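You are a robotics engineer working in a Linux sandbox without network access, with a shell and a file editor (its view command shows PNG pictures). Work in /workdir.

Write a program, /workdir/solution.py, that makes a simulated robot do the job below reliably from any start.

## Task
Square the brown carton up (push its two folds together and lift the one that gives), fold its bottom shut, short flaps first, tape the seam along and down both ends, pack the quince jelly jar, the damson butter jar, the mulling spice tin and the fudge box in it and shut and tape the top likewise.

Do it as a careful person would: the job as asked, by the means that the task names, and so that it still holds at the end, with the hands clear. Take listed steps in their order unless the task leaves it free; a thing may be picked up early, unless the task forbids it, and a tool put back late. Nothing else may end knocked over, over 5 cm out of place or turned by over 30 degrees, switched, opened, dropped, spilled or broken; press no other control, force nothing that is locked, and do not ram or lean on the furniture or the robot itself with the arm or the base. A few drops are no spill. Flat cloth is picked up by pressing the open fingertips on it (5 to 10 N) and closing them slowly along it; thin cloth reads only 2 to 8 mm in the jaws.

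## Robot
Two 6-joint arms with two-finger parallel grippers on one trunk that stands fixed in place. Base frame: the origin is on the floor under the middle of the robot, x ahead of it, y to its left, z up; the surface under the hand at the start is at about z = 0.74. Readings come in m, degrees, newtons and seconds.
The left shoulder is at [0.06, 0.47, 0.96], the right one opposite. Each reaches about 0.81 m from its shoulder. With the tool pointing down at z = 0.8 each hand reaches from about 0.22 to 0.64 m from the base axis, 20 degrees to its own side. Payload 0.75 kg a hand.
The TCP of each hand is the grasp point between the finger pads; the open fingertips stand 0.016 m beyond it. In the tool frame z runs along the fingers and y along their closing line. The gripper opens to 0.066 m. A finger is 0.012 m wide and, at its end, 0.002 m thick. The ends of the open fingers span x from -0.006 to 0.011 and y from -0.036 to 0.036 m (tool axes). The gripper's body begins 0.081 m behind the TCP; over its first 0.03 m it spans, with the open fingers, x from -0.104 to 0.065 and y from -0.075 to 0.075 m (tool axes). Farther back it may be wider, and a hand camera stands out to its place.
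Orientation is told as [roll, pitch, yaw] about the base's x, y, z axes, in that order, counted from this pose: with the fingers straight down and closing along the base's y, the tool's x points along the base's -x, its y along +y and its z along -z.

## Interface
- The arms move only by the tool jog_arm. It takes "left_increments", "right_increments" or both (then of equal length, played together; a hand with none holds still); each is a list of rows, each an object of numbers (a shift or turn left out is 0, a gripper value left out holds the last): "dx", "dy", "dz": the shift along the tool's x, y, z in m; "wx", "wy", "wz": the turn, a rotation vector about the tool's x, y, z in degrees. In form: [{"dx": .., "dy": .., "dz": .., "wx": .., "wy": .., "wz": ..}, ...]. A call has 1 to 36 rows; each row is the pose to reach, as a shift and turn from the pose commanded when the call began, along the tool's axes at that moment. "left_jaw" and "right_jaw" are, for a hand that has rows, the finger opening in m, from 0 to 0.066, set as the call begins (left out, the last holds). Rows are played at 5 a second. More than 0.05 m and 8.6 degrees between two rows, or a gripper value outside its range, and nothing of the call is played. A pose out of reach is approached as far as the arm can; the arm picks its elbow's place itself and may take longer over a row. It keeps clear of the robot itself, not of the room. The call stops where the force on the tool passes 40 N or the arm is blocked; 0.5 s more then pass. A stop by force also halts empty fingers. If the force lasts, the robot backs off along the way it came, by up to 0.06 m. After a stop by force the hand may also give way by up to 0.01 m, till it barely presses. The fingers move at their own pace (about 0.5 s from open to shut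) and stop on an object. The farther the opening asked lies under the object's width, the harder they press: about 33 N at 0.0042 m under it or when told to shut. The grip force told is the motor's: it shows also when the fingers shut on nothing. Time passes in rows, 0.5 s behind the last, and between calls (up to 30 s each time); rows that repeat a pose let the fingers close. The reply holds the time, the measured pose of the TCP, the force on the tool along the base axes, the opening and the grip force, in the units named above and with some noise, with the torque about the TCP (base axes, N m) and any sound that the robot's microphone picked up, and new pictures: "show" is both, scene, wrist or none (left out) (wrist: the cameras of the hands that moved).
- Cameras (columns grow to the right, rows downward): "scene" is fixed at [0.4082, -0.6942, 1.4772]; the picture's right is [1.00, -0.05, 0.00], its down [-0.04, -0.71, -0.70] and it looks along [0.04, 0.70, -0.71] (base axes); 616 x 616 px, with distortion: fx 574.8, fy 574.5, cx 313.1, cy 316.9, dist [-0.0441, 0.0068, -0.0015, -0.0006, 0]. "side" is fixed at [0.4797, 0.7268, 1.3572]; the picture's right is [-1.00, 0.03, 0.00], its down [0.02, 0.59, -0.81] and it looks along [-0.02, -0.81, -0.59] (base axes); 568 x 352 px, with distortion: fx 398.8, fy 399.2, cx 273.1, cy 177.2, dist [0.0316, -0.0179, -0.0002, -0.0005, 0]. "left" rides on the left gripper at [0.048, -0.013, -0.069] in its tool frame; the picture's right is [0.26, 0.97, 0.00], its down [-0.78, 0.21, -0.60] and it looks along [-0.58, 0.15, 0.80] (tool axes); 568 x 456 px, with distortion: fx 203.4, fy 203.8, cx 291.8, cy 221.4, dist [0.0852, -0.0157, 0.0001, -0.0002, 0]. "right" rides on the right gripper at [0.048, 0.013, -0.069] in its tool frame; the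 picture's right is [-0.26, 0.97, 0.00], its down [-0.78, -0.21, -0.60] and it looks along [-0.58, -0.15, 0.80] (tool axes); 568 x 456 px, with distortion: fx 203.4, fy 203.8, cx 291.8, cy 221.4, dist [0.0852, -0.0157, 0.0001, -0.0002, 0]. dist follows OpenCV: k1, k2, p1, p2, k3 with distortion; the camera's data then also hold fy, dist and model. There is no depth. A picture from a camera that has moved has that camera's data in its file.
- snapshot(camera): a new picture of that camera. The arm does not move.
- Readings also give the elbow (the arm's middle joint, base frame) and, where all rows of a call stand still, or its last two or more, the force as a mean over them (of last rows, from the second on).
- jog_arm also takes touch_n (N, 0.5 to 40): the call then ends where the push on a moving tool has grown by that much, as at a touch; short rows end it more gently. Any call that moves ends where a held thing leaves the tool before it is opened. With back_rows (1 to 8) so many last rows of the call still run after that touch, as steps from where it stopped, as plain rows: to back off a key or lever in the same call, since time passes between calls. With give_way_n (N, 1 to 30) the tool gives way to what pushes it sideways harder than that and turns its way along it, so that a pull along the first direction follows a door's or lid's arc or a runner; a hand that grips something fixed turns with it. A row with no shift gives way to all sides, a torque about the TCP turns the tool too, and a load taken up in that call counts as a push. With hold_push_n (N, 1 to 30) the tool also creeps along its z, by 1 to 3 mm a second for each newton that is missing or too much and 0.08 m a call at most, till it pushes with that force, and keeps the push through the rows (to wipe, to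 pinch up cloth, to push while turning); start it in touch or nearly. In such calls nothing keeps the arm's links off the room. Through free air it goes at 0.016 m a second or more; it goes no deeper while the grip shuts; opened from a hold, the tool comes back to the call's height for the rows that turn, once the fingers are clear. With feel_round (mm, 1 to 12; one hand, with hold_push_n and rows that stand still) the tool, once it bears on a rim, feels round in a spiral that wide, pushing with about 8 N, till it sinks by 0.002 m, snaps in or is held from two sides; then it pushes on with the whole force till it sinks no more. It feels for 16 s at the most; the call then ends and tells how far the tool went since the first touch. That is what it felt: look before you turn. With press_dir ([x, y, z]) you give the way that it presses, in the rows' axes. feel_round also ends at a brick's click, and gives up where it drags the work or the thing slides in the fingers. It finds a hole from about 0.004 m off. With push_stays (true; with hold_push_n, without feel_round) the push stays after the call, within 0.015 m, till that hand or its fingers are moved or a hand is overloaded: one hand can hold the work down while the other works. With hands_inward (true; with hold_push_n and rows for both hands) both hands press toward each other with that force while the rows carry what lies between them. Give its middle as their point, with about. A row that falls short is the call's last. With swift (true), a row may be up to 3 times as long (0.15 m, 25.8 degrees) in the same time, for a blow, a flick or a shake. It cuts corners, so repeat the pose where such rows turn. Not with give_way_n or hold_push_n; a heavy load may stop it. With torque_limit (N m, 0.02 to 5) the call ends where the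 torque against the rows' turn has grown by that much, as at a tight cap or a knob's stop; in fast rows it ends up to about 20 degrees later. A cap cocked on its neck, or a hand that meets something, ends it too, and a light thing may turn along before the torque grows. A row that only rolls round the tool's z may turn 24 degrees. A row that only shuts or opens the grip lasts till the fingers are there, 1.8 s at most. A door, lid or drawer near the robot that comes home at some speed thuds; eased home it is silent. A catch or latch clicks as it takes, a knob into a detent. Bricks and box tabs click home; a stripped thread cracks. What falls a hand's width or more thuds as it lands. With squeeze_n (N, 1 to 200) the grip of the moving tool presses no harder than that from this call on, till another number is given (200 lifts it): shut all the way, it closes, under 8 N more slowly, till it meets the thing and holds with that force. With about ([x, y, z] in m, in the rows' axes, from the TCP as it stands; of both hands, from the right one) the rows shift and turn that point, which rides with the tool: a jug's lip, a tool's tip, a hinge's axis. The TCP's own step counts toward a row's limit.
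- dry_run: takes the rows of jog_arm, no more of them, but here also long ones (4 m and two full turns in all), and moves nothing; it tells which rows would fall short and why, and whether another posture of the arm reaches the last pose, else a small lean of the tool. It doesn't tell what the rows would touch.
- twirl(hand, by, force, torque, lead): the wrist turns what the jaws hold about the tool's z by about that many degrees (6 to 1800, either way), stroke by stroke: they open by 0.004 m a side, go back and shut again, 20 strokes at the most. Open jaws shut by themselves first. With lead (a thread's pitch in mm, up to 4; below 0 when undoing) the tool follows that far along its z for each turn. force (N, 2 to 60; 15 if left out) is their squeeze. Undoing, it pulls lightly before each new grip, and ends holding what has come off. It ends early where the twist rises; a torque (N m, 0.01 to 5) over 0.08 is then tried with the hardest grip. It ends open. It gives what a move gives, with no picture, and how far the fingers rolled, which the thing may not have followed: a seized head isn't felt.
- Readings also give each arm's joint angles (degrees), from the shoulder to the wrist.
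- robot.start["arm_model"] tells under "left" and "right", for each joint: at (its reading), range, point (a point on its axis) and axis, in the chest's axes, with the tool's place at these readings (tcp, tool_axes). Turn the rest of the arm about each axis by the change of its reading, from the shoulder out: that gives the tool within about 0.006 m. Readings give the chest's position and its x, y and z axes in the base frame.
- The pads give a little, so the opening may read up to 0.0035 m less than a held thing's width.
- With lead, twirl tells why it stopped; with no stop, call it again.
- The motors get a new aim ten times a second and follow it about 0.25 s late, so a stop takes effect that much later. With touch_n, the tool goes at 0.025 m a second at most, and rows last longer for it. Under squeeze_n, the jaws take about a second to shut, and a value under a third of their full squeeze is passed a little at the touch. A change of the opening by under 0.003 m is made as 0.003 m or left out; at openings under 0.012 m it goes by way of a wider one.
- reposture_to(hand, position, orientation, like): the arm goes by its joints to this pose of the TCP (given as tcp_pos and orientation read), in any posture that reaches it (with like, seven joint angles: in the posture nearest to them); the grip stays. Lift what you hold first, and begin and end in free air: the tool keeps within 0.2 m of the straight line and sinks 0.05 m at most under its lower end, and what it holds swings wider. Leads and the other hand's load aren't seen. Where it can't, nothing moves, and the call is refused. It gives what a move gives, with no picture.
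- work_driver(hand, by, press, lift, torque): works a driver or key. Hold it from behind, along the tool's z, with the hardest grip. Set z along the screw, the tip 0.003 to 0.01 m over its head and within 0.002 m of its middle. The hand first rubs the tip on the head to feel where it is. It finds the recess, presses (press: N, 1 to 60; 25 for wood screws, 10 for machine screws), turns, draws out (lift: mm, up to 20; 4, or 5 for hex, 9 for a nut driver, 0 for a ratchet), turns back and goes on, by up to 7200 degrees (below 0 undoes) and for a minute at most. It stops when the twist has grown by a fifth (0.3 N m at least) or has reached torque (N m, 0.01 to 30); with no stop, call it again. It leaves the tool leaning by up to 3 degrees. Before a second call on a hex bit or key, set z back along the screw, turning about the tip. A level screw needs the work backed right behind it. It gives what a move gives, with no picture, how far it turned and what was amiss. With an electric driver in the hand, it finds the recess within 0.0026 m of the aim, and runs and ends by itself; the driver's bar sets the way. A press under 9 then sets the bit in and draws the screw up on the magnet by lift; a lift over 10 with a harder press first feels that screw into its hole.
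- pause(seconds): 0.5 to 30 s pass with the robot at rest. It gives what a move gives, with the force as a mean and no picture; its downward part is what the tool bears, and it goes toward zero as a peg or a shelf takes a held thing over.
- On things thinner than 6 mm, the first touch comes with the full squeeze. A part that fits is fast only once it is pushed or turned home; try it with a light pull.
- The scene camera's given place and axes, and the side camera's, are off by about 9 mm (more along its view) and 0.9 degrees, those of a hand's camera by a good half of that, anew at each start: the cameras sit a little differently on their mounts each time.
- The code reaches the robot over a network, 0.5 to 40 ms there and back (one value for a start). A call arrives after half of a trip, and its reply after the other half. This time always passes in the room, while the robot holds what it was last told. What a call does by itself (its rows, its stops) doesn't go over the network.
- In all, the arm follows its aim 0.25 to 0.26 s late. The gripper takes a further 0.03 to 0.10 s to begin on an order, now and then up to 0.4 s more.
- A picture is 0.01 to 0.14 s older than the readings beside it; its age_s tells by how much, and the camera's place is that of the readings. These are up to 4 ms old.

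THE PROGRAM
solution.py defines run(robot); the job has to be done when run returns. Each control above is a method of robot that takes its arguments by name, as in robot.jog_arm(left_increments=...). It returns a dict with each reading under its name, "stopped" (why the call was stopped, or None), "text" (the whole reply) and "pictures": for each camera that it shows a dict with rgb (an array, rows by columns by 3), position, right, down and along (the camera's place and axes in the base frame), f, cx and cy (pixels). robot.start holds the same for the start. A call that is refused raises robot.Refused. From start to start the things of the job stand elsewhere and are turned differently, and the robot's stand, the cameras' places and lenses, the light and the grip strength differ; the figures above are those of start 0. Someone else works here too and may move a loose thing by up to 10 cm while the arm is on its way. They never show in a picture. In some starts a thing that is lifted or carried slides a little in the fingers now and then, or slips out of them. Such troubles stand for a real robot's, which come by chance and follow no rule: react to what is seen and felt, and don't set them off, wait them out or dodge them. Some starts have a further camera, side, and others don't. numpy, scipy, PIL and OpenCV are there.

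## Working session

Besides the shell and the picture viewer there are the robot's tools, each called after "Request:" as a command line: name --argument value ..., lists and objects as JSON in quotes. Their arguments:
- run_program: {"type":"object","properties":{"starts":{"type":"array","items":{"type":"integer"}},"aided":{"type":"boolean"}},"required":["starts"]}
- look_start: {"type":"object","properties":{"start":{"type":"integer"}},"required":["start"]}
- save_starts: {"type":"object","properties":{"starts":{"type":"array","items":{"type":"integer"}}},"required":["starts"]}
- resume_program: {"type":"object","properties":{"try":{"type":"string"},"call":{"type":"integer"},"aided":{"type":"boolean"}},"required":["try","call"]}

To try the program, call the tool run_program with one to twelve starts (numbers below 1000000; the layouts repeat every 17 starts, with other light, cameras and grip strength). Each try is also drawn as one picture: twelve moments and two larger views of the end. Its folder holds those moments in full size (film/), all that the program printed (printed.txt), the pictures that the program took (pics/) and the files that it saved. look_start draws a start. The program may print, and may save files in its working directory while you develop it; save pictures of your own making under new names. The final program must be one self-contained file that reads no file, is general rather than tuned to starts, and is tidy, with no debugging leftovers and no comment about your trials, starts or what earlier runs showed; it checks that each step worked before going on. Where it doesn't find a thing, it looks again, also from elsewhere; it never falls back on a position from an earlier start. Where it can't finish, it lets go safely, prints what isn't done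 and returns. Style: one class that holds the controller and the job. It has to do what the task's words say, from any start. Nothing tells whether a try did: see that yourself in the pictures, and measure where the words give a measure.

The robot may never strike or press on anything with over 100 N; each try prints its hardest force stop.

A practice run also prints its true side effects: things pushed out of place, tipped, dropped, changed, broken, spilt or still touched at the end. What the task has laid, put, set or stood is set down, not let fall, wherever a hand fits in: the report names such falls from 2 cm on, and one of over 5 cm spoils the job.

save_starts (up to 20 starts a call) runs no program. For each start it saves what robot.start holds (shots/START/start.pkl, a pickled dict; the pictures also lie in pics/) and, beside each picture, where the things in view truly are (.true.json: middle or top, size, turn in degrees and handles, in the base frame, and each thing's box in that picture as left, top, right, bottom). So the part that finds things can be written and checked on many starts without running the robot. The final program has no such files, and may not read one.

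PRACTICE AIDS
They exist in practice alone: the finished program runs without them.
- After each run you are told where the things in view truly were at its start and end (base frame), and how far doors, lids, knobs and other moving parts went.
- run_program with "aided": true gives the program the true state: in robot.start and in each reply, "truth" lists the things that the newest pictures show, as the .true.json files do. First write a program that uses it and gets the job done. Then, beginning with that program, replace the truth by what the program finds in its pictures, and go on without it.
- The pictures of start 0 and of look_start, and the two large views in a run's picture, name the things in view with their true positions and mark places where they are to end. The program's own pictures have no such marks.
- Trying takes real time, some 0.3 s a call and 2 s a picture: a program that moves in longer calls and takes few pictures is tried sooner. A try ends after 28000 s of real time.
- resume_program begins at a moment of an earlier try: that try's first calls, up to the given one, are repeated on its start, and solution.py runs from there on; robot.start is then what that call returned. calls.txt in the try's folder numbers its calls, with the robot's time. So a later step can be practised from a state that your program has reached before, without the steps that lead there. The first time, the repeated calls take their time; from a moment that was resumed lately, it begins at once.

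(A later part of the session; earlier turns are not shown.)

```bash
cd /workdir/src; sed -n 1,260p d_job.py
```

```text
    # ---------------------------------------------------------------- places on the carton

    def flat(self, along, across, height):
        """A point by the lying carton: along its tube and to the left of the panel that lies on the table."""
        return vec(*self.centre, 0) + rot_z(self.turn) @ vec(along, across, height)

    def at(self, a, b, h):
        return vec(*self.centre, self.rim) + rot_z(self.turn) @ vec(a, b, h)

    def on_flap(self, side, angle, radius, along=0.0):
        """A point on the outside of a flap that is folded in by the angle."""
        hinge, drop = (0.108, 0.004) if side in (FAR, NEAR) else (0.0735, 0.0)
        return self.at(*rot_z(90 * side) @ vec(hinge - radius * sin(angle) + 0.002 * cos(angle), along,
                                               radius * cos(angle) + 0.002 * sin(angle) - drop))

    def lookout(self, hand):
        """A pose clear of the work from which the hand's camera sees the standing carton."""
        side = 1 if hand == 'left' else -1
        axes = aim(-55 * side, 42)
        return vec(*self.centre, self.rim) - 0.27 * axes[:, 2], axes

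    # ---------------------------------------------------------------- the job

    def survey(self):
        self.move(left=(vec(0.34, 0.14, 1.04), aim(0, 14)), right=(vec(0.34, -0.4, 1.04), aim(0, 14)), swing=True)
        for hand in HANDS:
            self.repose(hand, self.goal[hand])
        self.find_flat_carton()
        self.move(left=(self.flat(-0.04, 0.3, 1.02), aim(0, 20)), right=(self.flat(-0.02, -0.38, 1.02), aim(0, 20)))
        self.find_goods()
        self.find_gun()
        ahead = self.centre[0]
        self.bottom_place = vec(max(0.385, ahead - 0.08), -0.115), -22
        self.turning_place = vec(max(0.335, ahead - 0.1), -0.14), 0
        self.top_place = vec(max(0.385, ahead - 0.08), -0.13), -33

    def room_to_goods(self):
        return min((place - self.centre) @ rot_z(self.turn)[:2, 1] for place, _ in self.goods.values()) - 0.113

    def centre_carton(self):
        """Drags the flat carton to where both hands have room beside it."""
        least = 0.14 + 0.263 - (self.centre - self.gun[0][:2]) @ rot_z(self.turn)[:2, 1]
        most = self.room_to_goods() - 0.2
        way = vec(np.clip(0.42 - self.centre[0], -0.05, 0.025),
                  np.clip(-0.14 - self.centre[1], least, most) if least < most else (least + most) / 2, 0)
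        if np.linalg.norm(way) < 0.015:
            return
        point, axes = self.flat(0, -0.075, TABLE + 0.012), aim(self.turn + 90, 15)
        self.move(right=(point + vec(0, 0, 0.08), axes), right_jaw=OPEN, swing=True)
        self.move(right=(point + vec(0, 0, 0.014), axes))
        self.feel({'right': vec(0, 0, -0.004)}, 10)
        self.move(right=[raised(self.goal['right'], -0.003),
                         (self.goal['right'][0] + way * (1.1 + 0.008 / np.linalg.norm(way)) - vec(0, 0, 0.003), axes)], step=0.01)
        self.move(right=(self.goal['right'][0] + vec(0, -0.1, 0.2), axes))
        self.see_lying_carton()

    def square_up(self):
        self.centre_carton()
        for heights in ((0.0015, 0.001), (0.0003, 0.002), (0.003, 0.0), (0.001, -0.001), (0.002, 0.003)):
            if self.push_folds(*heights):
                self.raise_walls()
            self.move(left=raised(self.goal['left'], 0.1), right=raised(self.goal['right'], 0.1))
            self.move(left=(self.flat(-0.06, 0.15, 1.04), aim(self.turn - 60, 30)), swing=True,
                      right=(self.flat(-0.1, -0.22, 1.04), aim(self.turn + 50, 30)))
            self.see_lying_carton()
            if self.opening > 40:
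                return
        raise RuntimeError('the carton does not open')

    def push_folds(self, left_height, right_height):
        """Pokes both folds at the height of their creases and lifts the right one; tells whether it gave."""
        _, inward, up = rot_z(self.turn).T
        left_axes, right_axes = aim(self.turn - 85, 35, -90), aim(self.turn + 90, 29)

        def beside(height):
            return {'left': (self.flat(-0.025, 0.126, TABLE + height), left_axes),
                    'right': (self.flat(-0.025, -0.131 - 2 * HALF_WIDE * cos(self.opening), TABLE + height + 0.005), right_axes)}

        self.move(**beside(0.08), left_jaw=0.0, right_jaw=0.0, swing=True)
        self.see_lying_carton(close=True)
        self.move(**beside(0.016))
        if not self.feel({hand: -0.004 * up for hand in HANDS}, 14):
            raise RuntimeError('the table is not where it was seen')
        left, right = (self.pose(hand)[0] for hand in HANDS)
        right = right + right_height * up + max(0, 2 * HALF_WIDE * sin(self.opening) - 0.01) * up
        self.move(left=(left + left_height * up, left_axes), right=(right, right_axes))
        self.move(left=(left + left_height * up - 0.018 * inward, left_axes), right=(right + 0.012 * inward, right_axes), step=0.01)
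        for _ in range(12):
            self.move(right=(self.goal['right'][0] + 0.006 * inward, right_axes))
            press = -self.lag('right') @ inward
            slid = (self.pose('right')[0] - right) @ inward > 0.03 + press
            if slid or press > (0.022 if self.opening < 8 else 0.005) or np.linalg.norm(self.reading['right_wrist_force']) > 30:
                break
        if slid:
            self.move(right=(self.goal['right'][0] - 0.03 * inward, right_axes))
            return False
        if self.opening >= 8:
            return True
        start, span = self.goal['right'][0], np.linalg.norm(self.pose('left')[0] - self.pose('right')[0])
        arc = [(start + 0.35 * (sin(angle) * up + (1 - cos(angle)) * inward), right_axes) for angle in sweep(0, 12, 1)]
        self.move(right=arc)
        if np.linalg.norm(self.pose('left')[0] - self.pose('right')[0]) < span - 0.007:
            return True
        self.move(right=arc[::-2] + [(start - 0.04 * inward, right_axes)])
        self.move(left=(left + 0.005 * up, left_axes))
        return False

    def raise_walls(self):
        """Swings the right fold over the left hand's fingertips, bending the creases past square."""
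        turn, (_, inward, up) = self.turn, rot_z(self.turn).T
        stop, fold = self.goal['left'][0], self.pose('right')[0] - 0.006 * self.pose('right')[1][:, 0]
        start = np.degrees(np.arcsin((fold[2] - self.pose('left')[0][2]) / (2 * HALF_WIDE)))
        hinge = fold + 0.152 * (cos(start) * inward - sin(start) * up)
        away = np.clip(0.225 - self.room_to_goods(), 0, 0.06)

        def shift(angle):
            return -away * np.clip((angle - 70) / 12, 0, 1) * inward

        def right_pose(angle):
            axes = aim(turn + 90, np.interp(angle, (30, 70), (29, 22)))
            radius = np.interp(angle, (30, 50, 90), (0.144, 0.147, 0.147))
            return hinge + shift(angle) + radius * (sin(angle) * up - cos(angle) * inward) + 0.006 * axes[:, 0], axes

        def left_pose(angle):
            height = np.interp(angle, (30, 70, 86, 102), (0, 0.003, 0.01, 0.028))
            out = np.interp(angle, (30, 60, 86, 102, 126), (0, 0.004, 0.004, 0.013, 0.026))
            return (stop + shift(angle) + height * up + out * inward,
                    aim(turn - 85, np.interp(angle, (78, 102), (35, 62)), np.interp(angle, (70, 86), (-90, 0))))

        for angles in (sweep(start, 70, 4)[1:], sweep(70, 86, 1.05)[1:], sweep(86, 116, 3.5)[1:]):
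            self.move(right=[right_pose(angle) for angle in angles], left=[left_pose(angle) for angle in angles])
        for angle in (122, 127, 131, 135, 139):
            self.move(right=right_pose(angle), left=left_pose(angle))
            if self.lag('right') @ inward < -0.007:
                break
        angles = sweep(angle - 10, 60)
        back = [(right_pose(angle)[0] + shift(90) - shift(angle), right_pose(90)[1]) for angle in angles]
        self.move(right=back + [(back[-1][0] - 0.04 * inward, back[-1][1])], left=[left_pose(max(angle, 110)) for angle in angles])

    def stand_up(self):
        """Pinches the upper wall, stands the tube bottom up and shears it square."""
        def roof(along, tilt, height=0.0):
            return (self.flat(along, -2 * HALF_WIDE * cos(self.opening) + 0.01,
                              TABLE + 0.005 + 2 * HALF_WIDE * sin(self.opening) + height), aim(self.turn, tilt, -90))

        self.move(right=roof(-0.15, 50, 0.1), right_jaw=OPEN, swing=True)
        self.see_lying_carton(close=True)
        self.move(right=roof(-0.145, 56, 0.012))
        self.move(right=[roof(-0.1, 60, 0.012), roof(-0.06, 70, 0.012), roof(-0.033, 85, 0.008)], step=0.016)
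        self.grip('right', 0.0)
        if not 0.001 < self.width('right') < 0.008:
            raise RuntimeError('the carton\'s wall is not in the jaws')
        self.move(right=raised(self.goal['right'], 0.98 - self.goal['right'][0][2]))
        pitched = self.turn + 90
        self.centre, self.turn = self.bottom_place
        self.rim = RIM_UPSIDE_DOWN

        def hanging(azimuth, height):
            return self.at(0, 0, height) + rot_z(azimuth) @ vec(0, -HALF_WIDE, 0), aim(azimuth, 0)

        self.move(right=[(vec(0.45, -0.17, 0.99), aim(pitched, 0)), hanging(pitched + 25, 0.05), hanging(180 + self.turn, 0.028)],
                  left=[(self.at(-0.2, 0.14, 0.15), aim(self.turn - 15, 35)), (self.at(-0.22, -0.01, 0.13), aim(self.turn, 50))],
                  swing=True)
        self.move(right=hanging(180 + self.turn, -0.003), step=0.006, squeeze_n=6)
        self.feel({'right': vec(0, 0, -0.005)}, 10)
        self.move(right=raised(self.pose('right'), -0.004), squeeze_n=200)
        self.see_standing_carton()
        axes = aim(self.turn, 50)
        self.centre = self.at(HALF_WIDE * sin(self.skew), 0, 0)[:2]
        self.move(left=[(self.at(-0.2, -0.035, 0.07), axes), (self.at(-0.19, -0.035, 0.015), axes),
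                        (self.at(-0.15, -0.035, 0.015), axes)], left_jaw=0.0)
        self.move(left=(self.at(-0.092, -0.035, 0.015), axes), step=0.012)
        self.move(left=(self.at(-0.135, -0.035, 0.015), axes), step=0.006)
        self.move(left=[(self.at(-0.16, -0.035, 0.015), axes), (self.at(-0.19, -0.02, 0.08), axes)], left_jaw=0.04)
        self.grip('right', 0.05)
        axes = aim(180 + self.turn, 0)
        self.move(right=[(self.at(0, 0.07, 0.04), lean(self.turn + 90, 8, axes)),
                         (self.at(0, 0.06, 0.1), lean(self.turn + 90, 18, axes)),
                         (self.at(0.02, 0, 0.14), lean(self.turn + 90, 15, aim(self.turn + 130, 0)))])

    def shut_flaps(self):
        self.see_standing_carton()
        self.fold_short_flaps()
        self.fold_long_flaps()
        self.hold_seam()

    def fold_short_flaps(self):
        """Folds both at once, so that the carton stays put, and leaves the right hand's open fingers on them."""
        right_axes, left_axes = aim(self.turn, 0, -90), aim(self.turn, 50)

        def far(angle):
            point = self.on_flap(FAR, angle, np.interp(angle, (20, 100), (0.055, FLAP - 0.004)),
                                 np.interp(angle, (40, 90), (0, -0.03)))
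            return point - rot_z(self.turn) @ vec(0.035, 0, 0), right_axes

        def near(angle):
            return self.on_flap(NEAR, angle, np.interp(angle, (0, 100), (0.055, 0.042))), left_axes

        self.move(right=(self.at(0.085, 0, 0.11), lean(self.turn + 90, 5, right_axes)), right_jaw=OPEN,
                  left=(self.at(-0.16, 0, 0.08), left_axes), left_jaw=0.04, swing=True)
        self.move(right=far(-15), left=near(-20))
        angles = sweep(-5, 103)
        self.move(right=[far(angle) for angle in angles], left=[near(angle) for angle in angles])
        self.see_standing_carton(close=True)
        depth = -0.036 if self.rim == RIM_UPSIDE_DOWN else -0.028
        self.move(right=(self.at(0, -0.03, depth), lean(self.turn + 90, 12, aim(self.turn, 0, -90))),
                  left=(self.on_flap(NEAR, 105, 0.032, -0.01), left_axes))
        self.move(left=(self.at(-0.17, 0.02, 0.06), left_axes))

    def fold_long_flaps(self):
        """The left one goes down while the short ones are held, and holds them in turn for the right one."""
        self.see_standing_carton(close=True)
        left_axes, right_axes = aim(self.turn - 70, 55), aim(self.turn + 90, 55)

        def push(side, angle, along):
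            if angle < -30:
                out = np.interp(angle, (-60, -30), (0.17, 0.105))
                return self.at(*rot_z(90 * side) @ vec(out, along, np.interp(angle, (-60, -30), (0.0, 0.03))))
            return self.on_flap(side, angle, np.interp(angle, (-30, 30, 90), (0.05, 0.056, 0.046)), along)

        start = max(self.flaps[LEFT] - 25, -60)
        self.move(left=[(self.at(-0.19, 0.12, 0.1), aim(self.turn - 30, 50)),
                        (push(LEFT, start, 0.06) + rot_z(self.turn) @ vec(-0.015, 0.03, 0.02), left_axes)],
                  left_jaw=0.03, swing=True)
        self.move(left=[(push(LEFT, angle, 0.06), left_axes) for angle in sweep(start, 90)]
                  + [(self.at(-0.06, 0.03, -0.015), left_axes)])
        self.move(right=(self.at(0.01, -0.045, 0.11), lean(self.turn + 90, 15, aim(self.turn, 0, -90))))
        start = max(self.flaps[RIGHT] - 30, -60)
        self.move(right=[(self.at(0.03, -0.15, 0.11), aim(self.turn + 90, 35)),
                         (push(RIGHT, start, 0.04) + rot_z(self.turn) @ vec(0, -0.02, 0), right_axes)], right_jaw=0.03,
                  left=(self.at(-0.05, 0.035, -0.028), left_axes))
        self.see_standing_carton(close=True)
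        self.move(right=[(push(RIGHT, angle, 0.04), right_axes) for angle in sweep(start, 90)]
                  + [(self.at(0.045, -0.032, -0.012), right_axes)])

    def hold_seam(self):
        """Presses both long flaps down with the left hand's open fingers, one on each."""
        axes = aim(self.turn, 50)
        self.move(left=(self.at(-0.06, 0.07, 0.07), self.goal['left'][1]))
        self.move(left=(self.at(-0.13, 0.02, 0.11), axes), left_jaw=OPEN, swing=True)
        self.see_standing_carton(close=True)
        self.move(left=[(self.at(-0.025, 0.012, 0.075), axes), (self.at(-0.02, 0, 0.02), axes), (self.at(-0.02, 0, -0.035), axes)],
                  step=0.02)
        self.move(right=(self.at(0.05, -0.07, 0.07), self.goal['right'][1]))
        self.move(right=self.lookout('right'), swing=True)
        self.see_standing_carton(close=True)

    # ---------------------------------------------------------------- taping

    def gun_grip(self, droop, height=0.0):
        """The right hand's pose on the gun at its resting place, the handle lifted so that the head droops."""
        middle, yaw = self.gun
        head = vec(0.15, 0, -0.025)
        point = middle + rot_z(yaw) @ (head + rot_y(droop) @ (GUN_GRIP - head))
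        return point + vec(0, 0, height - TCP_TO_TIP), aim(yaw, 0, 180)

    def gun_pose(self, a, h, tilt, b=0.0):
        """The right hand's pose for the roller's middle at a, b, h, the handle tilted toward the near end."""
        offset, tilt_error, side_error = self.gun_error
```

```bash
cd /workdir/src; sed -n 260,500p d_job.py; cat /workdir/dev/lg.sh
```

```text
        offset, tilt_error, side_error = self.gun_error
        gun = rot_z(self.turn) @ rot_x(-side_error) @ rot_y(tilt_error - tilt) @ np.array([[0, 1, 0], [0, 0, -1], [-1, 0, 0]])
        axes = gun @ rot_y(-GUN_DROOP) @ TOOL_DOWN @ rot_z(180)
        return self.at(*(vec(a, b, h) - offset)) + gun @ (GUN_GRIP - GUN_ROLLER) + TCP_TO_TIP * axes[:, 2], axes

    def suit_gun_to_wrist(self):
        """The wrist has a dead sector; there the jaws turn the gun by a few degrees as they shut."""
        middle, yaw = self.gun
        grip = middle + rot_z(yaw) @ GUN_GRIP
        toward = np.degrees(np.arctan2(grip[1] - SHOULDER['right'][1], grip[0] - SHOULDER['right'][0]))
        if abs(yaw - toward) < 10:
            yaw = toward + (10 if yaw - toward > -3 else -10)
        self.gun = grip - rot_z(yaw) @ GUN_GRIP, yaw

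    def take_gun(self):
        self.suit_gun_to_wrist()
        self.move(right=self.gun_grip(0, 0.16), right_jaw=OPEN, swing=True)
        self.find_gun()
        self.suit_gun_to_wrist()
        self.move(right=self.gun_grip(0, 0.07), swing=True)
        self.move(right=[self.gun_grip(0, 0.04), self.gun_grip(0)], step=0.018)
        self.grip('right', 0.0, hold=4, squeeze_n=10)
        if not 0.015 < self.width('right') < 0.035:
            raise RuntimeError('the tape gun\'s handle is not in the jaws')
        self.move(right=[self.gun_grip(droop) for droop in sweep(4, GUN_DROOP, 4)])
        self.grip('right', 0.0, squeeze_n=200)
        self.gun_error = vec(0, 0, -0.012), 0.0, 0.0

    def put_gun_back(self):
        self.move(right=self.gun_grip(GUN_DROOP, 0.09), swing=True)
        self.move(right=[self.gun_grip(GUN_DROOP, 0.02)] + [self.gun_grip(droop) for droop in sweep(GUN_DROOP, 0, 5)],
                  step=0.02)
        self.grip('right', OPEN)
        self.move(right=self.gun_grip(0, 0.18))
        self.find_gun()

    def tape_seam(self):
        self.take_gun()
        self.move(right=self.gun_grip(GUN_DROOP, 0.07))
        self.move(right=[self.gun_pose(0.15, 0.05, 0, -0.12), self.gun_pose(0.15, 0.035, 0)], swing=True)
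        for _ in range(2):
            self.see_roller(0.15, 0.035)
            self.move(right=self.gun_pose(0.15, 0.035, 0))
        self.lay_tape()
        self.move(right=[self.gun_pose(-0.16, 0.07, 35), self.gun_pose(-0.02, 0.08, 15, -0.17)],
                  left=[raised(self.goal['left'], 0.09), self.lookout('left')])
        self.see_tape()
        self.put_gun_back()

    def lay_tape(self):
        """One stroke up the far wall, along the seam and down the near wall, where the blade cuts it."""
        gun = self.gun_pose
        self.move(right=[gun(0.15, -0.055, 0), gun(0.135, -0.055, 0)], step=0.02)
        self.move(right=gun(0.097, -0.055, 0), step=0.01)
        self.move(right=[gun(0.097, -0.005, 0), gun(0.1, 0.012, 0), gun(0.095, 0.014, 0), gun(0.085, 0, 0),
                         gun(0.06, -0.004, 0)], step=0.006)
        self.see_roller(0.06, 0.015, pressed=True)
        axes = aim(self.turn - 70, 55)
        self.move(left=(self.at(-0.04, 0, 0.05), aim(self.turn, 50)))
        self.move(left=[(self.at(-0.08, 0.07, 0.06), aim(self.turn - 30, 30)), (self.at(0, 0.07, 0.05), axes)], swing=True)
        self.move(left=(self.at(0, 0.055, -0.03), axes), left_jaw=0.04, step=0.018)
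        self.move(right=[gun(0.02, -0.004, 10), gun(-0.02, -0.005, 22), gun(-0.06, -0.008, 38), gun(-0.1, -0.012, 53)],
                  step=0.01)
        self.move(right=[gun(-0.115, -0.01, 57), gun(-0.112, -0.02, 60), gun(-0.1, -0.025, 60), gun(-0.1, -0.065, 60)],
                  step=0.006)
        self.move(right=gun(-0.105, -0.065, 45))
        self.move(right=gun(-0.11, -0.06, 30))
        self.move(right=gun(-0.16, -0.04, 35), step=0.012)

    # ---------------------------------------------------------------- turning over and packing

    def clamp(self, hand, gap, h, pitch, spin, roll=0.0):
        """The pose of a hand at a long wall, `gap` off it, rolled about the line between the hands."""
        side = 1 if hand == 'left' else -1
        axes = from_rotvec(rot_z(self.turn)[:, 1] * roll) @ aim(self.turn - 90 * side, 90 - pitch, spin)
        return self.at(0, side * (0.0785 + gap), h), axes

    def both(self, poses_of):
        return {hand: poses_of(hand) for hand in HANDS}

    def squeeze(self, lag):
        across = rot_z(self.turn)[:, 1]
        for _ in range(8):
            self.move(left=(self.goal['left'][0] - 0.005 * across, self.goal['left'][1]),
                      right=(self.goal['right'][0] + 0.005 * across, self.goal['right'][1]))
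            if (self.lag('left') - self.lag('right')) @ across > lag:
                return (self.goal['left'][0] - self.goal['right'][0]) @ across / 2 - 0.0785
        raise RuntimeError('the carton is not between the hands')

    def turn_over(self):
        self.move(right=self.lookout('right'), swing=True)
        self.see_standing_carton()
        h = -WALL + 0.032
        self.move(**self.both(lambda hand: self.clamp(hand, 0.05, 0.04, 45, 180)), left_jaw=OPEN, right_jaw=OPEN, swing=True)
        self.see_standing_carton(close=True)
        self.move(**self.both(lambda hand: [self.clamp(hand, 0.03, h, 45, 180), self.clamp(hand, 0.008, h, 45, 180)]))
        gap = self.squeeze(0.014)
        first, poses = (self.centre, self.turn), {hand: [] for hand in HANDS}
        top, low = 0.95 - self.rim, RIM_UPRIGHT - 0.007 - self.rim
        stages = [(0.5 * part, 0, 45 - 15 * part, h + (top - h) * part ** 0.7) for part in np.linspace(0, 1, 9)[1:]] \
            + [(0.5 + 0.5 * part, 180 * part, 30 - 60 * part, top) for part in np.linspace(0, 1, 34)[1:]] \
            + [(1, 180, -30 - 15 * part, top + (low - top) * part) for part in np.linspace(0, 1, 7)[1:]]
        for part, roll, pitch, height in stages:
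            self.centre, self.turn = (start + (end - start) * part for start, end in zip(first, self.turning_place))
            for hand in HANDS:
                poses[hand].append(self.clamp(hand, gap - 0.008 * (1 - abs(pitch) / 45), height, pitch, 180, ROLL_SIGN * roll))
        self.move(**poses)
        self.rim = RIM_UPRIGHT
        self.move(**self.both(lambda hand: raised(self.goal[hand], -0.032)), step=0.008)
        self.move(**self.both(lambda hand: [self.clamp(hand, 0.035, -0.03, 45, 0), self.clamp(hand, 0.07, 0.12, 55, 0)]))

    def spread_flaps(self):
        """Bends both long flaps outward at once, to make room for the hand."""
        self.see_standing_carton()

        def inside(hand, angle, height=0.0):
            side = 1 if hand == 'left' else -1
            axes = lean(self.turn - 90 * side, np.interp(angle, (0, 60), (24, 4)), aim(self.turn + SPREAD_SPIN[hand], 0))
            inner_finger = self.on_flap(LEFT if side > 0 else RIGHT, -angle, 0.052) + vec(0, 0, height)
            outward = axes[:, 1] * np.sign(axes[:, 1] @ rot_z(self.turn)[:, 1] * side)
            return inner_finger + outward * np.interp(angle, (0, 60), (0.033, 0.033)), axes

        self.move(**self.both(lambda hand: inside(hand, -15, 0.06)), left_jaw=OPEN, right_jaw=OPEN, swing=True)
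        self.move(**self.both(lambda hand: [inside(hand, -15)] + [inside(hand, angle) for angle in sweep(0, 112, 8)]))
        self.move(**self.both(lambda hand: [inside(hand, 80), inside(hand, 50, 0.02), inside(hand, 40, 0.09)]))
        self.move(**self.both(self.lookout), swing=True)
        self.see_standing_carton()

    def grasp_pose(self, name, azimuth, tilt, height=0.0):
        return vec(*self.goods[name][0], BOARD + GOODS[name][1] - GRIP_DEPTH[name] + height), aim(azimuth, tilt)

    def pick(self, name, tilt):
        azimuth = self.choose_azimuth(name, tilt)
        self.move(left=self.grasp_pose(name, azimuth, tilt, 0.13), left_jaw=OPEN, swing=True)
        self.find_goods()
        self.move(left=self.grasp_pose(name, azimuth, tilt, 0.06))
        self.find_goods()
        self.move(left=[self.grasp_pose(name, azimuth, tilt, 0.04), self.grasp_pose(name, azimuth, tilt)], step=0.015)
        self.grip('left', 0.0, hold=4, squeeze_n=10 if name == 'fudge box' else 200)
        if not 0.04 < self.width('left') < 0.06:
            raise RuntimeError(f'the {name} is not in the jaws')
        self.move(left=self.grasp_pose(name, azimuth, tilt, 0.2 - GOODS[name][1]))

    def choose_azimuth(self, name, tilt):
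        place, yaw = self.goods[name]
        toward = np.degrees(np.arctan2(*(place - SHOULDER['left'][:2])[::-1]))
        others = [other[0] - place for key, other in self.goods.items() if key != name]
        if name == 'fudge box':
            options = [yaw - 90, yaw + 90]
        elif others:
            nearest = min(others, key=np.linalg.norm)
            options = np.degrees(np.arctan2(nearest[1], nearest[0])) + np.arange(45, 360, 90)
        else:
            options = [toward]
        return min(options, key=lambda azimuth: abs((azimuth - toward + 180) % 360 - 180))

    def bring_carton_near(self):
        """Pushes the carton to the left with the right hand, into the left arm's reach."""
        reach = np.sqrt(0.595 ** 2 - (self.centre[0] - SHOULDER['left'][0]) ** 2)
        way = SHOULDER['left'][1] - reach - self.centre[1]
        self.move(right=self.clamp('right', 0.13, 0.03, 35, 0), right_jaw=OPEN, swing=True)
        self.move(right=[self.clamp('right', 0.09, -0.06, 27, 0), self.clamp('right', 0.01, -0.06, 27, 0)])
        self.turn = 0
        self.move(right=self.clamp('right', -way, -0.06, 27, 0), step=0.012)
        self.centre = self.centre + vec(0, way)
        self.move(right=[self.clamp('right', 0.09, -0.06, 27, 0), self.clamp('right', 0.14, 0.05, 35, 0)])
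        self.move(right=self.lookout('right'), swing=True)

    def place(self, name, a, b, azimuth, tilt, tip=0.0):
        def pose(a, b, lift):
            axes = lean(self.turn, tip * np.clip((0.14 - lift) / 0.05, 0, 1), aim(self.turn + azimuth, tilt))
            height = FLOOR - self.rim + GOODS[name][1] - GRIP_DEPTH[name] + 0.026 * sin(tip) + lift
            return self.at(a, b, height), lean(self.turn - 90, np.interp(lift, (0.02, 0.1), (0, 10)), axes)

        self.move(left=pose(0, 0.14, 0.165), swing=True)
        self.see_standing_carton()
        self.move(left=[pose(a * 0.3, 0.06, 0.145), pose(a * 0.6, b * 0.4 + 0.01, 0.105), pose(a, b, 0.05)], step=0.02)
        self.move(left=pose(a, b, 0.004), step=0.012)
        self.grip('left', 0.063)
        self.move(left=[pose(a, b, 0.05), pose(a * 0.6, b * 0.4 + 0.01, 0.105), pose(a * 0.3, 0.06, 0.145), pose(0, 0.14, 0.165)])
        self.see_standing_carton()
        del self.goods[name]

    def pack_fudge(self):
        self.pick('fudge box', 11)
        self.bring_carton_near()
        self.place('fudge box', 0.055, -0.018, -90, 11, 22)

    def pack_tin(self):
        self.pick('spice tin', 15)
        self.place('spice tin', -0.005, -0.035, -90, 15)

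    def pack_quince(self):
        self.pick('quince jar', 3)
        self.place('quince jar', -0.005, 0.032, -90, 3)

    def pack_damson(self):
        self.pick('damson jar', 10)
        self.place('damson jar', -0.066, 0.0, -180, 10)

    def slide_to_top_place(self):
        def pose(hand, gap, h, pitch=27):
            point, axes = self.clamp(hand, gap, h, pitch, 25 if hand == 'right' else 0)
            return point, rot_z(-0.6 * self.turn) @ axes

        self.move(**self.both(lambda hand: pose(hand, 0.13, 0.04, 35)), left_jaw=0.0, right_jaw=0.0, swing=True)
        self.move(**self.both(lambda hand: [pose(hand, 0.09, -0.055), pose(hand, 0.008, -0.055)]))
        gap = self.squeeze(0.012)
        first, poses = (self.centre, self.turn), {hand: [] for hand in HANDS}
        for part in np.linspace(0, 1, 15):
            self.centre, self.turn = (start + (end - start) * part for start, end in zip(first, self.top_place))
            for hand in HANDS:
                poses[hand].append(pose(hand, gap, -0.055))
        self.move(**poses)
        self.move(**self.both(lambda hand: [pose(hand, 0.07, -0.055), pose(hand, 0.1, 0.0), pose(hand, 0.09, 0.1, 40)]))
        self.move(**self.both(self.lookout), swing=True)

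    def finish(self):
        self.move(right=self.lookout('right'), swing=True)
        self.see_tape()

    def steps(self):
        return [('find the things', self.survey), ('square the carton up', self.square_up),
                ('stand it bottom up', self.stand_up), ('fold the bottom shut', self.shut_flaps),
                ('tape the bottom', self.tape_seam), ('turn it over', self.turn_over),
                ('spread the top flaps', self.spread_flaps), ('pack the fudge box', self.pack_fudge),
                ('pack the tin', self.pack_tin), ('pack the quince jar', self.pack_quince),
                ('pack the damson jar', self.pack_damson), ('slide the carton', self.slide_to_top_place),
                ('fold the top shut', self.shut_flaps), ('tape the top', self.tape_seam), ('finish', self.finish)]


ROLL_SIGN = -1
SPREAD_SPIN = {'left': 0, 'right': 0}
GRIP_DEPTH = {'fudge box': 0.014, 'spice tin': 0.014, 'quince jar': 0.018, 'damson jar': 0.018}
#!/bin/bash
# lg.sh run-glob step [pattern]: the log from that step on
for d in /workdir/runs/$1; do echo "# $(basename $d)"; sed -n "/^=== $2 /,\$p" $d/out.txt | grep -E "${3:-.}" | grep -v -E '^ +(\^|~|self\.|File|try|steps|paths|return|raise)' | sed -E 's/ S\(/(/; s/fold_//; s/_flaps//; s/ t=[0-9.]+//; s/\[ +/[/g; s/  +/ /g; s/-0 /0 /g' | cut -c1-${W:-190}; done
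```

```bash
cd /workdir; sed -n '/def shut_flaps/,/def gun_grip/p' runs/041_start11/solution.py; dev/lg.sh "041*" 3 | head -80
```

```text
    def shut_flaps(self):
        self.see_standing_carton()
        self.fold_short_flaps()
        if self.rim == RIM_UPSIDE_DOWN:
            self.twist_left_flap_in()
        self.fold_long_flaps()
        self.hold_seam()

    def fold_short_flaps(self):
        """Folds both at once, so that the carton stays put, and leaves the right hand's open fingers on them."""
        right_axes, left_axes = aim(self.turn, 0, -90), aim(self.turn, 50)

        def far(angle):
            point = self.on_flap(FAR, angle, np.interp(angle, (20, 100), (0.055, FLAP)),
                                 np.interp(angle, (40, 90), (0, -0.018)))
            return point - rot_z(self.turn) @ vec(0.035, 0, 0), right_axes

        def near(angle):
            return self.on_flap(NEAR, angle, np.interp(angle, (0, 100), (0.055, 0.042))), left_axes

        self.move(right=(self.at(0.085, 0, 0.11), lean(self.turn + 90, 5, right_axes)), right_jaw=OPEN,
                  left=(self.at(-0.16, 0, 0.08), left_axes), left_jaw=0.04, swing=True)
        self.move(right=far(-15), left=near(-20))
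        angles = sweep(-5, 105 if self.rim == RIM_UPSIDE_DOWN else 101)
        self.move(right=[far(angle) for angle in angles], left=[near(angle) for angle in angles])
        self.move(left=(self.at(-0.17, 0, 0.06), left_axes))

    def twist_left_flap_in(self):
        """Turns the left flap by a pinch on its end, which does not push the empty carton away."""
        def pinch(angle, back=0.0, height=0.0):
            return (self.on_flap(LEFT, angle, 0.052, 0.082 + back) + vec(0, 0, height),
                    from_rotvec(rot_z(self.turn)[:, 0] * angle) @ aim(self.turn, 80))

        self.move(left=pinch(0, 0.085, 0.01), left_jaw=0.05, swing=True)
        self.see_standing_carton(close=True)
        self.move(left=[pinch(0, 0.06), pinch(0)])
        self.grip('left', 0.0)
        self.move(left=[pinch(angle, 0, -0.005) for angle in sweep(0, 72, 6)])
        self.move(left=pinch(55), left_jaw=0.014, hold=1)
        self.move(left=pinch(45, 0.07))
        self.move(left=pinch(30, 0.09, 0.05))

    def fold_long_flaps(self):
        self.see_standing_carton(close=True)
        left_axes, right_axes = aim(self.turn - 70, 55), aim(self.turn + 90, 55)

        def push(side, angle, along):
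            if angle < -30:
                out = np.interp(angle, (-60, -30), (0.17, 0.105))
                return self.at(*rot_z(90 * side) @ vec(out, along, np.interp(angle, (-60, -30), (0.0, 0.03))))
            return self.on_flap(side, angle, np.interp(angle, (-30, 30, 90), (0.05, 0.052, 0.04)), along)

        first = self.flaps[LEFT] - 20
        self.move(left=[(self.at(-0.19, 0.12, 0.1), aim(self.turn - 30, 50)),
                        (push(LEFT, max(first, -60), 0.06) + rot_z(self.turn) @ vec(-0.015, 0.03, 0.02), left_axes)],
                  left_jaw=0.03, swing=True)
        if first < 0:
            self.move(left=[(push(LEFT, angle, 0.06), left_axes) for angle in sweep(max(first, -60), 60)],
                      right=(self.goal['right'][0], lean(self.turn + 90, 12, self.goal['right'][1])))
            first = 60
        self.move(right=(self.at(0.02, -0.03, 0.11), lean(self.turn + 90, 15, aim(self.turn, 0, -90))))
        start = max(self.flaps[RIGHT] - 30, -60)
        self.move(right=[(self.at(0.03, -0.15, 0.11), aim(self.turn + 90, 35)),
                         (push(RIGHT, start, 0.025) + rot_z(self.turn) @ vec(0, -0.02, 0), right_axes)], right_jaw=0.03,
                  left=[(push(LEFT, angle, 0.06), left_axes) for angle in sweep(first, 90)]
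                  + [(self.at(-0.04, 0.04, -0.015), left_axes)])
        self.see_standing_carton(close=True)
        self.move(right=[(push(RIGHT, angle, 0.025), right_axes) for angle in sweep(start, 90)]
                  + [(self.at(0.025, -0.035, -0.01), right_axes)])
        self.move(left=(self.at(-0.05, 0.07, 0.07), left_axes), right=(self.at(0.025, -0.07, 0.07), right_axes))

    def hold_seam(self):
        """Presses both long flaps down with the left hand's open fingers, one on each."""
        self.move(left=(self.at(-0.13, 0, 0.11), aim(self.turn, 50)), left_jaw=OPEN, right=self.lookout('right'), swing=True)
        self.see_standing_carton(close=True)
        axes = aim(self.turn, 50)
        self.move(left=[(self.at(-0.02, 0, 0.075), axes), (self.at(-0.02, 0, -0.035), axes)], step=0.02)

    # ---------------------------------------------------------------- taping

    def gun_grip(self, droop, height=0.0):
# 041_start11
=== 3 fold the bottom shut call=82 W=377
 see(403,-122,866) A-18 t90 sk0 F0 L-7 N0 R0 
[87] short:476(403,-122,866) A-18 t90 sk0 F0 L-7 N0 R0 |l e=[-2 1 0] F=[-2 18 -3] w=40 |r e=[-1 -1 0] F=[-22 -15 -13] w=66
[88] short:478(403,-122,866) A-18 t90 sk0 F0 L-7 N0 R0 |l e=[-1 0 0] F=[-4 19 -1] w=40 |r e=[0 0 2] F=[5 3 6] w=66
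[89] short:480(406,-130,866) A-19 t90 sk2 F95 L-7 N108 R0 |l e=[2 -2 11] F=[1 -6 9] w=40 |r e=[0 1 3] F=[2 4 8] w=66
[90] short:481(406,-130,866) A-19 t90 sk2 F95 L-7 N103 R0 |l e=[-1 0 -3] F=[2 -20 -1] w=40
[91] twist_left_flap_in:489(406,-130,866) A-19 t90 sk2 F95 L-7 N103 R0 |l e=[-1 -1 -4] F=[0 -14 -7] w=50
 see(406,-130,866) A-19 t90 sk2 F95 L-7 N103 R0 
[96] twist_left_flap_in:491(406,-130,866) A-19 t90 sk2 F95 L-7 N104 R0 |l e=[-1 1 -1] F=[-3 13 3] w=50
[97] twist_left_flap_in:492(408,-127,866) A-20 t90 sk1 F95 L-4 N104 R-2 |l e=[-1 -3 -1] F=[-3 12 2] w=3
[98] twist_left_flap_in:493(407,-127,866) A-20 t90 sk1 F95 L68 N104 R-2 |l e=[-1 -1 8] F=[-1 16 6] w=3
[99] twist_left_flap_in:494(408,-128,866) A-20 t90 sk1 F95 L45 N104 R-2 |l e=[0 0 1] F=[2 -17 -5] w=14
[100] twist_left_flap_in:495(406,-128,866) A-18 t90 sk1 F95 L31 N104 R-2 |l e=[0 0 -4] F=[1 -16 -7] w=14
[101] twist_left_flap_in:496(406,-128,866) A-18 t90 sk1 F95 L31 N104 R-2 |l e=[0 0 -3] F=[0 -17 -4] w=14
 see(406,-128,866) A-18 t90 sk1 F95 L31 N104 R-2 
[106] long:509(406,-128,866) A-18 t90 sk1 F95 L31 N105 R-2 |l e=[0 0 0] F=[2 -1 6] w=30
[107] long:516(410,-132,866) A-18 t90 sk1 F85 L29 N83 R-2 |r e=[-1 -1 -2] F=[-2 -1 -8] w=66
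[108] long:518(416,-166,866) A-8 t90 sk1 F85 L29 N83 R-1 |l e=[0 0 1] F=[-10 11 3] w=30 |r e=[1 0 0] F=[3 1 6] w=30
 see(416,-166,866) A-8 t90 sk1 F85 L29 N83 R-1 
[113] long:523(440,-146,866) A8 t90 sk0 F88 L26 N88 R69 |r e=[14 -3 25] F=[7 -4 18] w=29
[114] long:525(436,-149,866) A8 t90 sk1 F85 L26 N87 R41 |l e=[0 1 -4] F=[0 0 -8] w=30 |r e=[-1 0 -2] F=[-1 1 -8] w=30
[114] hold_seam:529(436,-149,866) A8 t90 sk1 F85 L26 N87 R41 |l e=[0 1 -4] F=[0 0 -8] w=30 |r e=[-1 0 -2] F=[-1 1 -8] w=30
=== FAILED ^^^^^^^^^^^^^^^^^^^^^^^^^^^^^^^^^^^^^^^^^^^^^^^
 change, shift = self.reach(hand, pose, None) - joints, pose[0] - point
RuntimeError: a place is out of the left arm's reach
# 041_start13
=== 3 fold the bottom shut call=84 W=380
 see(380,-114,866) A-24 t90 sk4 F0 L-1 N0 R1 
[89] short:476(380,-114,866) A-24 t90 sk4 F0 L-1 N0 R1 |l e=[0 1 -2] F=[-1 -13 -1] w=40 |r e=[-1 0 3] F=[-17 -12 -9] w=66
[90] short:478(380,-114,866) A-24 t90 sk4 F0 L-1 N0 R1 |l e=[-1 1 0] F=[-3 16 0] w=40 |r e=[0 1 2] F=[2 2 5] w=66
[91] short:480(374,-124,866) A-25 t90 sk2 F102 L-1 N111 R0 |l e=[2 -3 8] F=[2 -5 8] w=40 |r e=[3 -2 6] F=[3 0 7] w=66
[92] short:481(372,-123,866) A-25 t90 sk2 F103 L-1 N82 R0 |l e=[-1 -2 -3] F=[1 -17 -1] w=40
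[93] twist_left_flap_in:489(372,-123,866) A-25 t90 sk2 F103 L-1 N82 R0 |l e=[1 -1 -2] F=[1 -13 -5] w=50
 see(372,-123,866) A-25 t90 sk2 F103 L-1 N82 R0 
[98] twist_left_flap_in:491(372,-123,866) A-25 t90 sk2 F103 L-1 N82 R0 |l e=[-1 2 -1] F=[-3 14 3] w=50
[99] twist_left_flap_in:492(372,-122,866) A-26 t90 sk1 F104 L-2 N81 R0 |l e=[-1 0 -1] F=[-5 11 2] w=2
[100] twist_left_flap_in:493(374,-132,866) A-23 t90 sk2 F106 L48 N84 R-2 |l e=[6 3 24] F=[-4 28 18] w=7
[101] twist_left_flap_in:494(374,-130,867) A-23 t90 sk2 F107 L40 N85 R-2 |l e=[3 0 6] F=[2 -14 -2] w=14
[102] twist_left_flap_in:495(363,-126,866) A-17 t90 sk0 F107 L22 N81 R-2 |l e=[-1 -2 -3] F=[0 -15 -6] w=14
[103] twist_left_flap_in:496(363,-126,866) A-17 t90 sk0 F107 L22 N81 R-2 |l e=[-1 0 -2] F=[-1 -15 -4] w=14
 see(363,-126,866) A-17 t90 sk0 F107 L22 N81 R-2 
[108] long:509(363,-126,866) A-17 t90 sk0 F108 L22 N81 R-2 |l e=[0 -1 0] F=[2 -3 7] w=30
[109] long:516(366,-128,866) A-17 t90 sk2 F88 L19 N75 R-2 |r e=[0 1 -2] F=[1 2 -6] w=66
[110] long:518(341,-158,866) A-1 t90 sk3 F88 L19 N75 R-1 |l e=[-1 0 0] F=[-10 12 3] w=30 |r e=[1 0 1] F=[0 -1 7] w=30
 see(341,-158,866) A-1 t90 sk3 F88 L19 N75 R-1 
[115] long:523(374,-154,915) A7 t116 sk0 F70 N74 R2 |r e=[0 0 0] F=[0 -1 -3] w=30 STOP stopped in row 13 (right hand): the force on the tool passed its limit at 40 N (the readin
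=== FAILED Traceback (most recent call last):
 + [(self.at(0.025, -0.035, -0.01), right_axes)])
RuntimeError: an arm was blocked
# 041_start16
=== 3 fold the bottom shut call=83 W=391
 see(412,-120,866) A-22 t90 sk1 F0 L0 N0 R0 
[88] short:476(412,-120,866) A-22 t90 sk1 F0 L0 N0 R0 |l e=[0 0 0] F=[0 1 -5] w=40 |r e=[0 -2 2] F=[-20 -14 -11] w=66
[89] short:478(412,-120,866) A-22 t90 sk1 F0 L0 N0 R0 |l e=[1 0 2] F=[-4 15 0] w=40 |r e=[1 1 2] F=[4 1 5] w=66
[90] short:480(401,-126,866) A-25 t90 sk1 F104 L0 N104 R0 |l e=[1 -1 9] F=[0 -3 8] w=40 |r e=[3 -2 4] F=[4 1 8] w=66
[91] short:481(401,-126,866) A-25 t90 sk1 F105 L0 N78 R0 |l e=[1 0 -3] F=[2 -17 -2] w=40
[92] twist_left_flap_in:489(401,-126,866) A-25 t90 sk1 F105 L0 N78 R0 |l e=[-1 -2 -3] F=[1 -13 -6] w=50
 see(401,-126,866) A-25 t90 sk1 F105 L0 N78 R0 
[97] twist_left_flap_in:491(401,-126,866) A-25 t90 sk1 F106 L0 N78 R0 |l e=[-1 -1 0] F=[-4 11 4] w=50
[98] twist_left_flap_in:492(400,-124,866) A-27 t90 sk-1 F106 L-2 N76 R0 |l e=[-1 -3 -1] F=[-6 10 2] w=3
[99] twist_left_flap_in:493(393,-138,863) A-17 t89 sk3 F107 L29 N79 R-2 |l e=[-7 -8 33] F=[-4 12 18] w=14
[100] twist_left_flap_in:494(393,-138,865) A-17 t90 sk3 F108 L21 N79 R-2 |l e=[-3 -1 -3] F=[1 -9 -6] w=14
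[101] twist_left_flap_in:495(355,-98,866) A-12 t87 sk-1 F131 L8 N76 R-2 |l e=[7 1 -2] F=[8 -19 -8] w=14
[103] twist_left_flap_in:496(365,-97,865) A-15 t85 sk4 F132 L7 N55 R-2 |l e=[-1 0 5] F=[2 -13 -4] w=12
[103] twist_left_flap_in:496(365,-97,865) A-15 t85 sk4 F132 L7 N55 R-2 |l e=[-1 0 5] F=[2 -13 -4] w=12
 see(365,-97,865) A-15 t85 sk4 F132 L7 N55 R-2 
[108] long:509(365,-96,865) A-15 t85 sk4 F131 L7 N55 R-2 |l e=[0 0 10] F=[1 0 5] w=30
[109] long:513(360,-122,865) A-4 t85 sk3 F120 L8 N55 R-2 |l e=[0 -2 12] F=[-6 10 3] w=30 |r e=[-2 3 7] F=[10 10 1] w=66
[110] long:516(359,-128,866) A-2 t90 sk2 F104 L8 N55 R-1 |r e=[-1 -2 6] F=[1 0 -7] w=66
[111] long:518(359,-130,866) A-1 t90 sk3 F104 L8 N55 R-1 |l e=[-1 -2 14] F=[-9 10 3] w=30 |r e=[-4 2 4] F=[2 1 5] w=30
 see(359,-130,866) A-1 t90 sk3 F104 L8 N55 R-1 
[116] long:523(382,-122,906) A11 t107 sk1 F76 L6 N55 R2 |r e=[0 0 0] F=[2 -2 -3] w=29 STOP stopped in row 14 (right hand): the force on the tool passed its limit at 40 N (the readin
=== FAILED Traceback (most recent call last):
 + [(self.at(0.025, -0.035, -0.01), right_axes)])
RuntimeError: an arm was blocked
# 041_start2
```

```bash
cd /workdir; W=150 dev/lg.sh "042*" 3 | grep -v see | head -50
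```

```text
# 042_start11
=== 3 fold the bottom shut call=83 W=370
[88] short:480(410,-124,866) A-18 t90 sk-1 F0 L-6 N1 R0 |l e=[0 1 -1] F=[-2 17 -2] w=40 |r e=[-1 -1 1] F=[-21 -16 -13] w=66
[89] short:482(410,-124,866) A-18 t90 sk-1 F0 L-6 N1 R0 |l e=[0 0 0] F=[-4 18 0] w=40 |r e=[1 -1 2] F=[5 3 6] w=66
[90] short:484(409,-138,866) A-23 t90 sk-2 F99 L-6 N106 R-1 |l e=[2 -1 10] F=[2 -5 8] w=40 |r e=[3 -1 5] F=[4 3 9] w=66
[95] short:487(399,-151,866) A-22 t88 sk-2 F111 L-10 N113 R-15 |l e=[1 -2 7] F=[5 -20 0] w=40 |r e=[3 4 11] F=[13 12 9] w=66
[96] short:489(398,-156,865) A-24 t86 sk-3 F111 L-9 N101 R-7 |l e=[0 -1 -3] F=[2 -18 -2] w=40
[101] long:503(398,-158,865) A-24 t84 sk-3 F112 L-9 N102 R-5 |l e=[-1 0 1] F=[2 -2 5] w=30
[102] long:506(394,-183,866) A7 t90 sk-2 F108 L-5 N98 R-1 |l e=[1 -1 8] F=[2 -3 4] w=30
[103] long:508(392,-191,866) A10 t90 sk-2 F68 L-5 N60 R-1 |r e=[0 1 -2] F=[-1 0 -9] w=66
[104] long:510(392,-191,866) A10 t90 sk-2 F68 L-5 N60 R-1 |l e=[0 -1 1] F=[-11 12 2] w=30 |r e=[1 0 0] F=[2 0 5] w=30
[109] long:514(409,-183,908) A20 t111 sk-4 F67 N60 R-2 |r e=[0 0 0] F=[0 -2 0] w=30 STOP stopped in row 18 (right hand): the force on the tool passed 
=== FAILED Traceback (most recent call last):
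 + [(self.at(0.045, -0.032, -0.012), right_axes)])
RuntimeError: an arm was blocked
# 042_start16
=== 3 fold the bottom shut call=85 W=373
[90] short:480(414,-122,866) A-19 t90 sk-2 F0 L1 N0 R0 |l e=[-1 1 0] F=[-3 15 -2] w=40 |r e=[0 -1 1] F=[-20 -15 -11] w=65
[91] short:482(414,-122,866) A-19 t90 sk-2 F0 L1 N0 R0 |l e=[-1 -1 0] F=[-4 16 0] w=40 |r e=[1 0 3] F=[4 2 6] w=65
[92] short:484(402,-132,866) A-26 t90 sk-2 F100 L1 N104 R0 |l e=[2 -2 8] F=[1 -3 7] w=40 |r e=[4 -3 6] F=[3 2 8] w=66
[97] short:487(379,-145,866) A-25 t90 sk-2 F115 L-4 N110 R-14 |l e=[-2 -3 3] F=[5 -20 -1] w=40 |r e=[3 3 9] F=[12 12 7] w=65
[98] short:489(379,-152,866) A-26 t87 sk-1 F118 L-2 N91 R-5 |l e=[1 0 -3] F=[2 -16 -3] w=40
[103] long:503(378,-152,866) A-26 t87 sk-1 F118 L-2 N91 R-5 |l e=[-1 0 1] F=[1 -2 5] w=30
[104] long:506(362,-178,866) A-4 t90 sk3 F119 L2 N73 R-2 |l e=[1 0 8] F=[2 1 9] w=30
[105] long:508(362,-185,866) A-6 t90 sk2 F84 L1 N59 R-2 |r e=[-1 1 -3] F=[0 1 -7] w=65
[106] long:510(362,-185,866) A-6 t90 sk2 F84 L1 N59 R-2 |l e=[0 1 1] F=[-10 11 4] w=30 |r e=[-3 0 1] F=[2 0 5] w=30
[111] long:514(389,-167,915) A6 t114 sk-3 F70 N59 R-1 |r e=[0 0 0] F=[2 -2 -2] w=30 STOP stopped in row 16 (right hand): the force on the tool passed 
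=== FAILED Traceback (most recent call last):
 + [(self.at(0.045, -0.032, -0.012), right_axes)])
RuntimeError: an arm was blocked
# 042_start2
=== 3 fold the bottom shut call=86 W=389
[91] short:480(397,-120,866) A-22 t90 sk2 F0 L1 N0 R0 |l e=[-3 1 -3] F=[1 -19 1] w=40 |r e=[-1 0 1] F=[-19 -13 -9] w=66
[92] short:482(397,-120,866) A-22 t90 sk2 F0 L1 N0 R0 |l e=[1 2 1] F=[-3 15 -1] w=40 |r e=[1 0 2] F=[3 1 6] w=66
[93] short:484(390,-130,866) A-27 t90 sk-3 F100 L0 N102 R-1 |l e=[2 -2 10] F=[0 -4 7] w=40 |r e=[5 -1 6] F=[3 2 10] w=66
[98] short:487(377,-145,866) A-26 t89 sk-2 F112 L-4 N106 R-15 |l e=[1 -4 7] F=[5 -21 0] w=39 |r e=[5 3 10] F=[12 12 6] w=66
[99] short:489(375,-149,866) A-27 t85 sk-3 F115 L-1 N100 R-5 |l e=[2 -2 -4] F=[3 -17 -2] w=40
[104] long:503(375,-150,866) A-27 t85 sk-3 F115 L-1 N100 R-5 |l e=[1 -1 -1] F=[0 -2 5] w=30
[105] long:506(374,-177,866) A6 t90 sk-2 F109 L2 N97 R-1 |l e=[2 -1 3] F=[2 -3 4] w=30
[106] long:508(370,-186,866) A9 t90 sk-2 F69 L1 N57 R-1 |r e=[1 0 -4] F=[0 1 -7] w=66
[107] long:510(370,-186,866) A9 t90 sk-2 F69 L1 N57 R-1 |l e=[2 -1 1] F=[-10 12 2] w=30 |r e=[0 -1 2] F=[1 2 6] w=30
[112] long:514(383,-172,866) A22 t90 sk0 F69 L1 N57 R6 |r e=[0 0 0] F=[2 0 -1] w=29 STOP stopped in row 15 (right hand): the force on the tool passed 
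=== FAILED Traceback (most recent call last):
 + [(self.at(0.045, -0.032, -0.012), right_axes)])
RuntimeError: an arm was blocked
```

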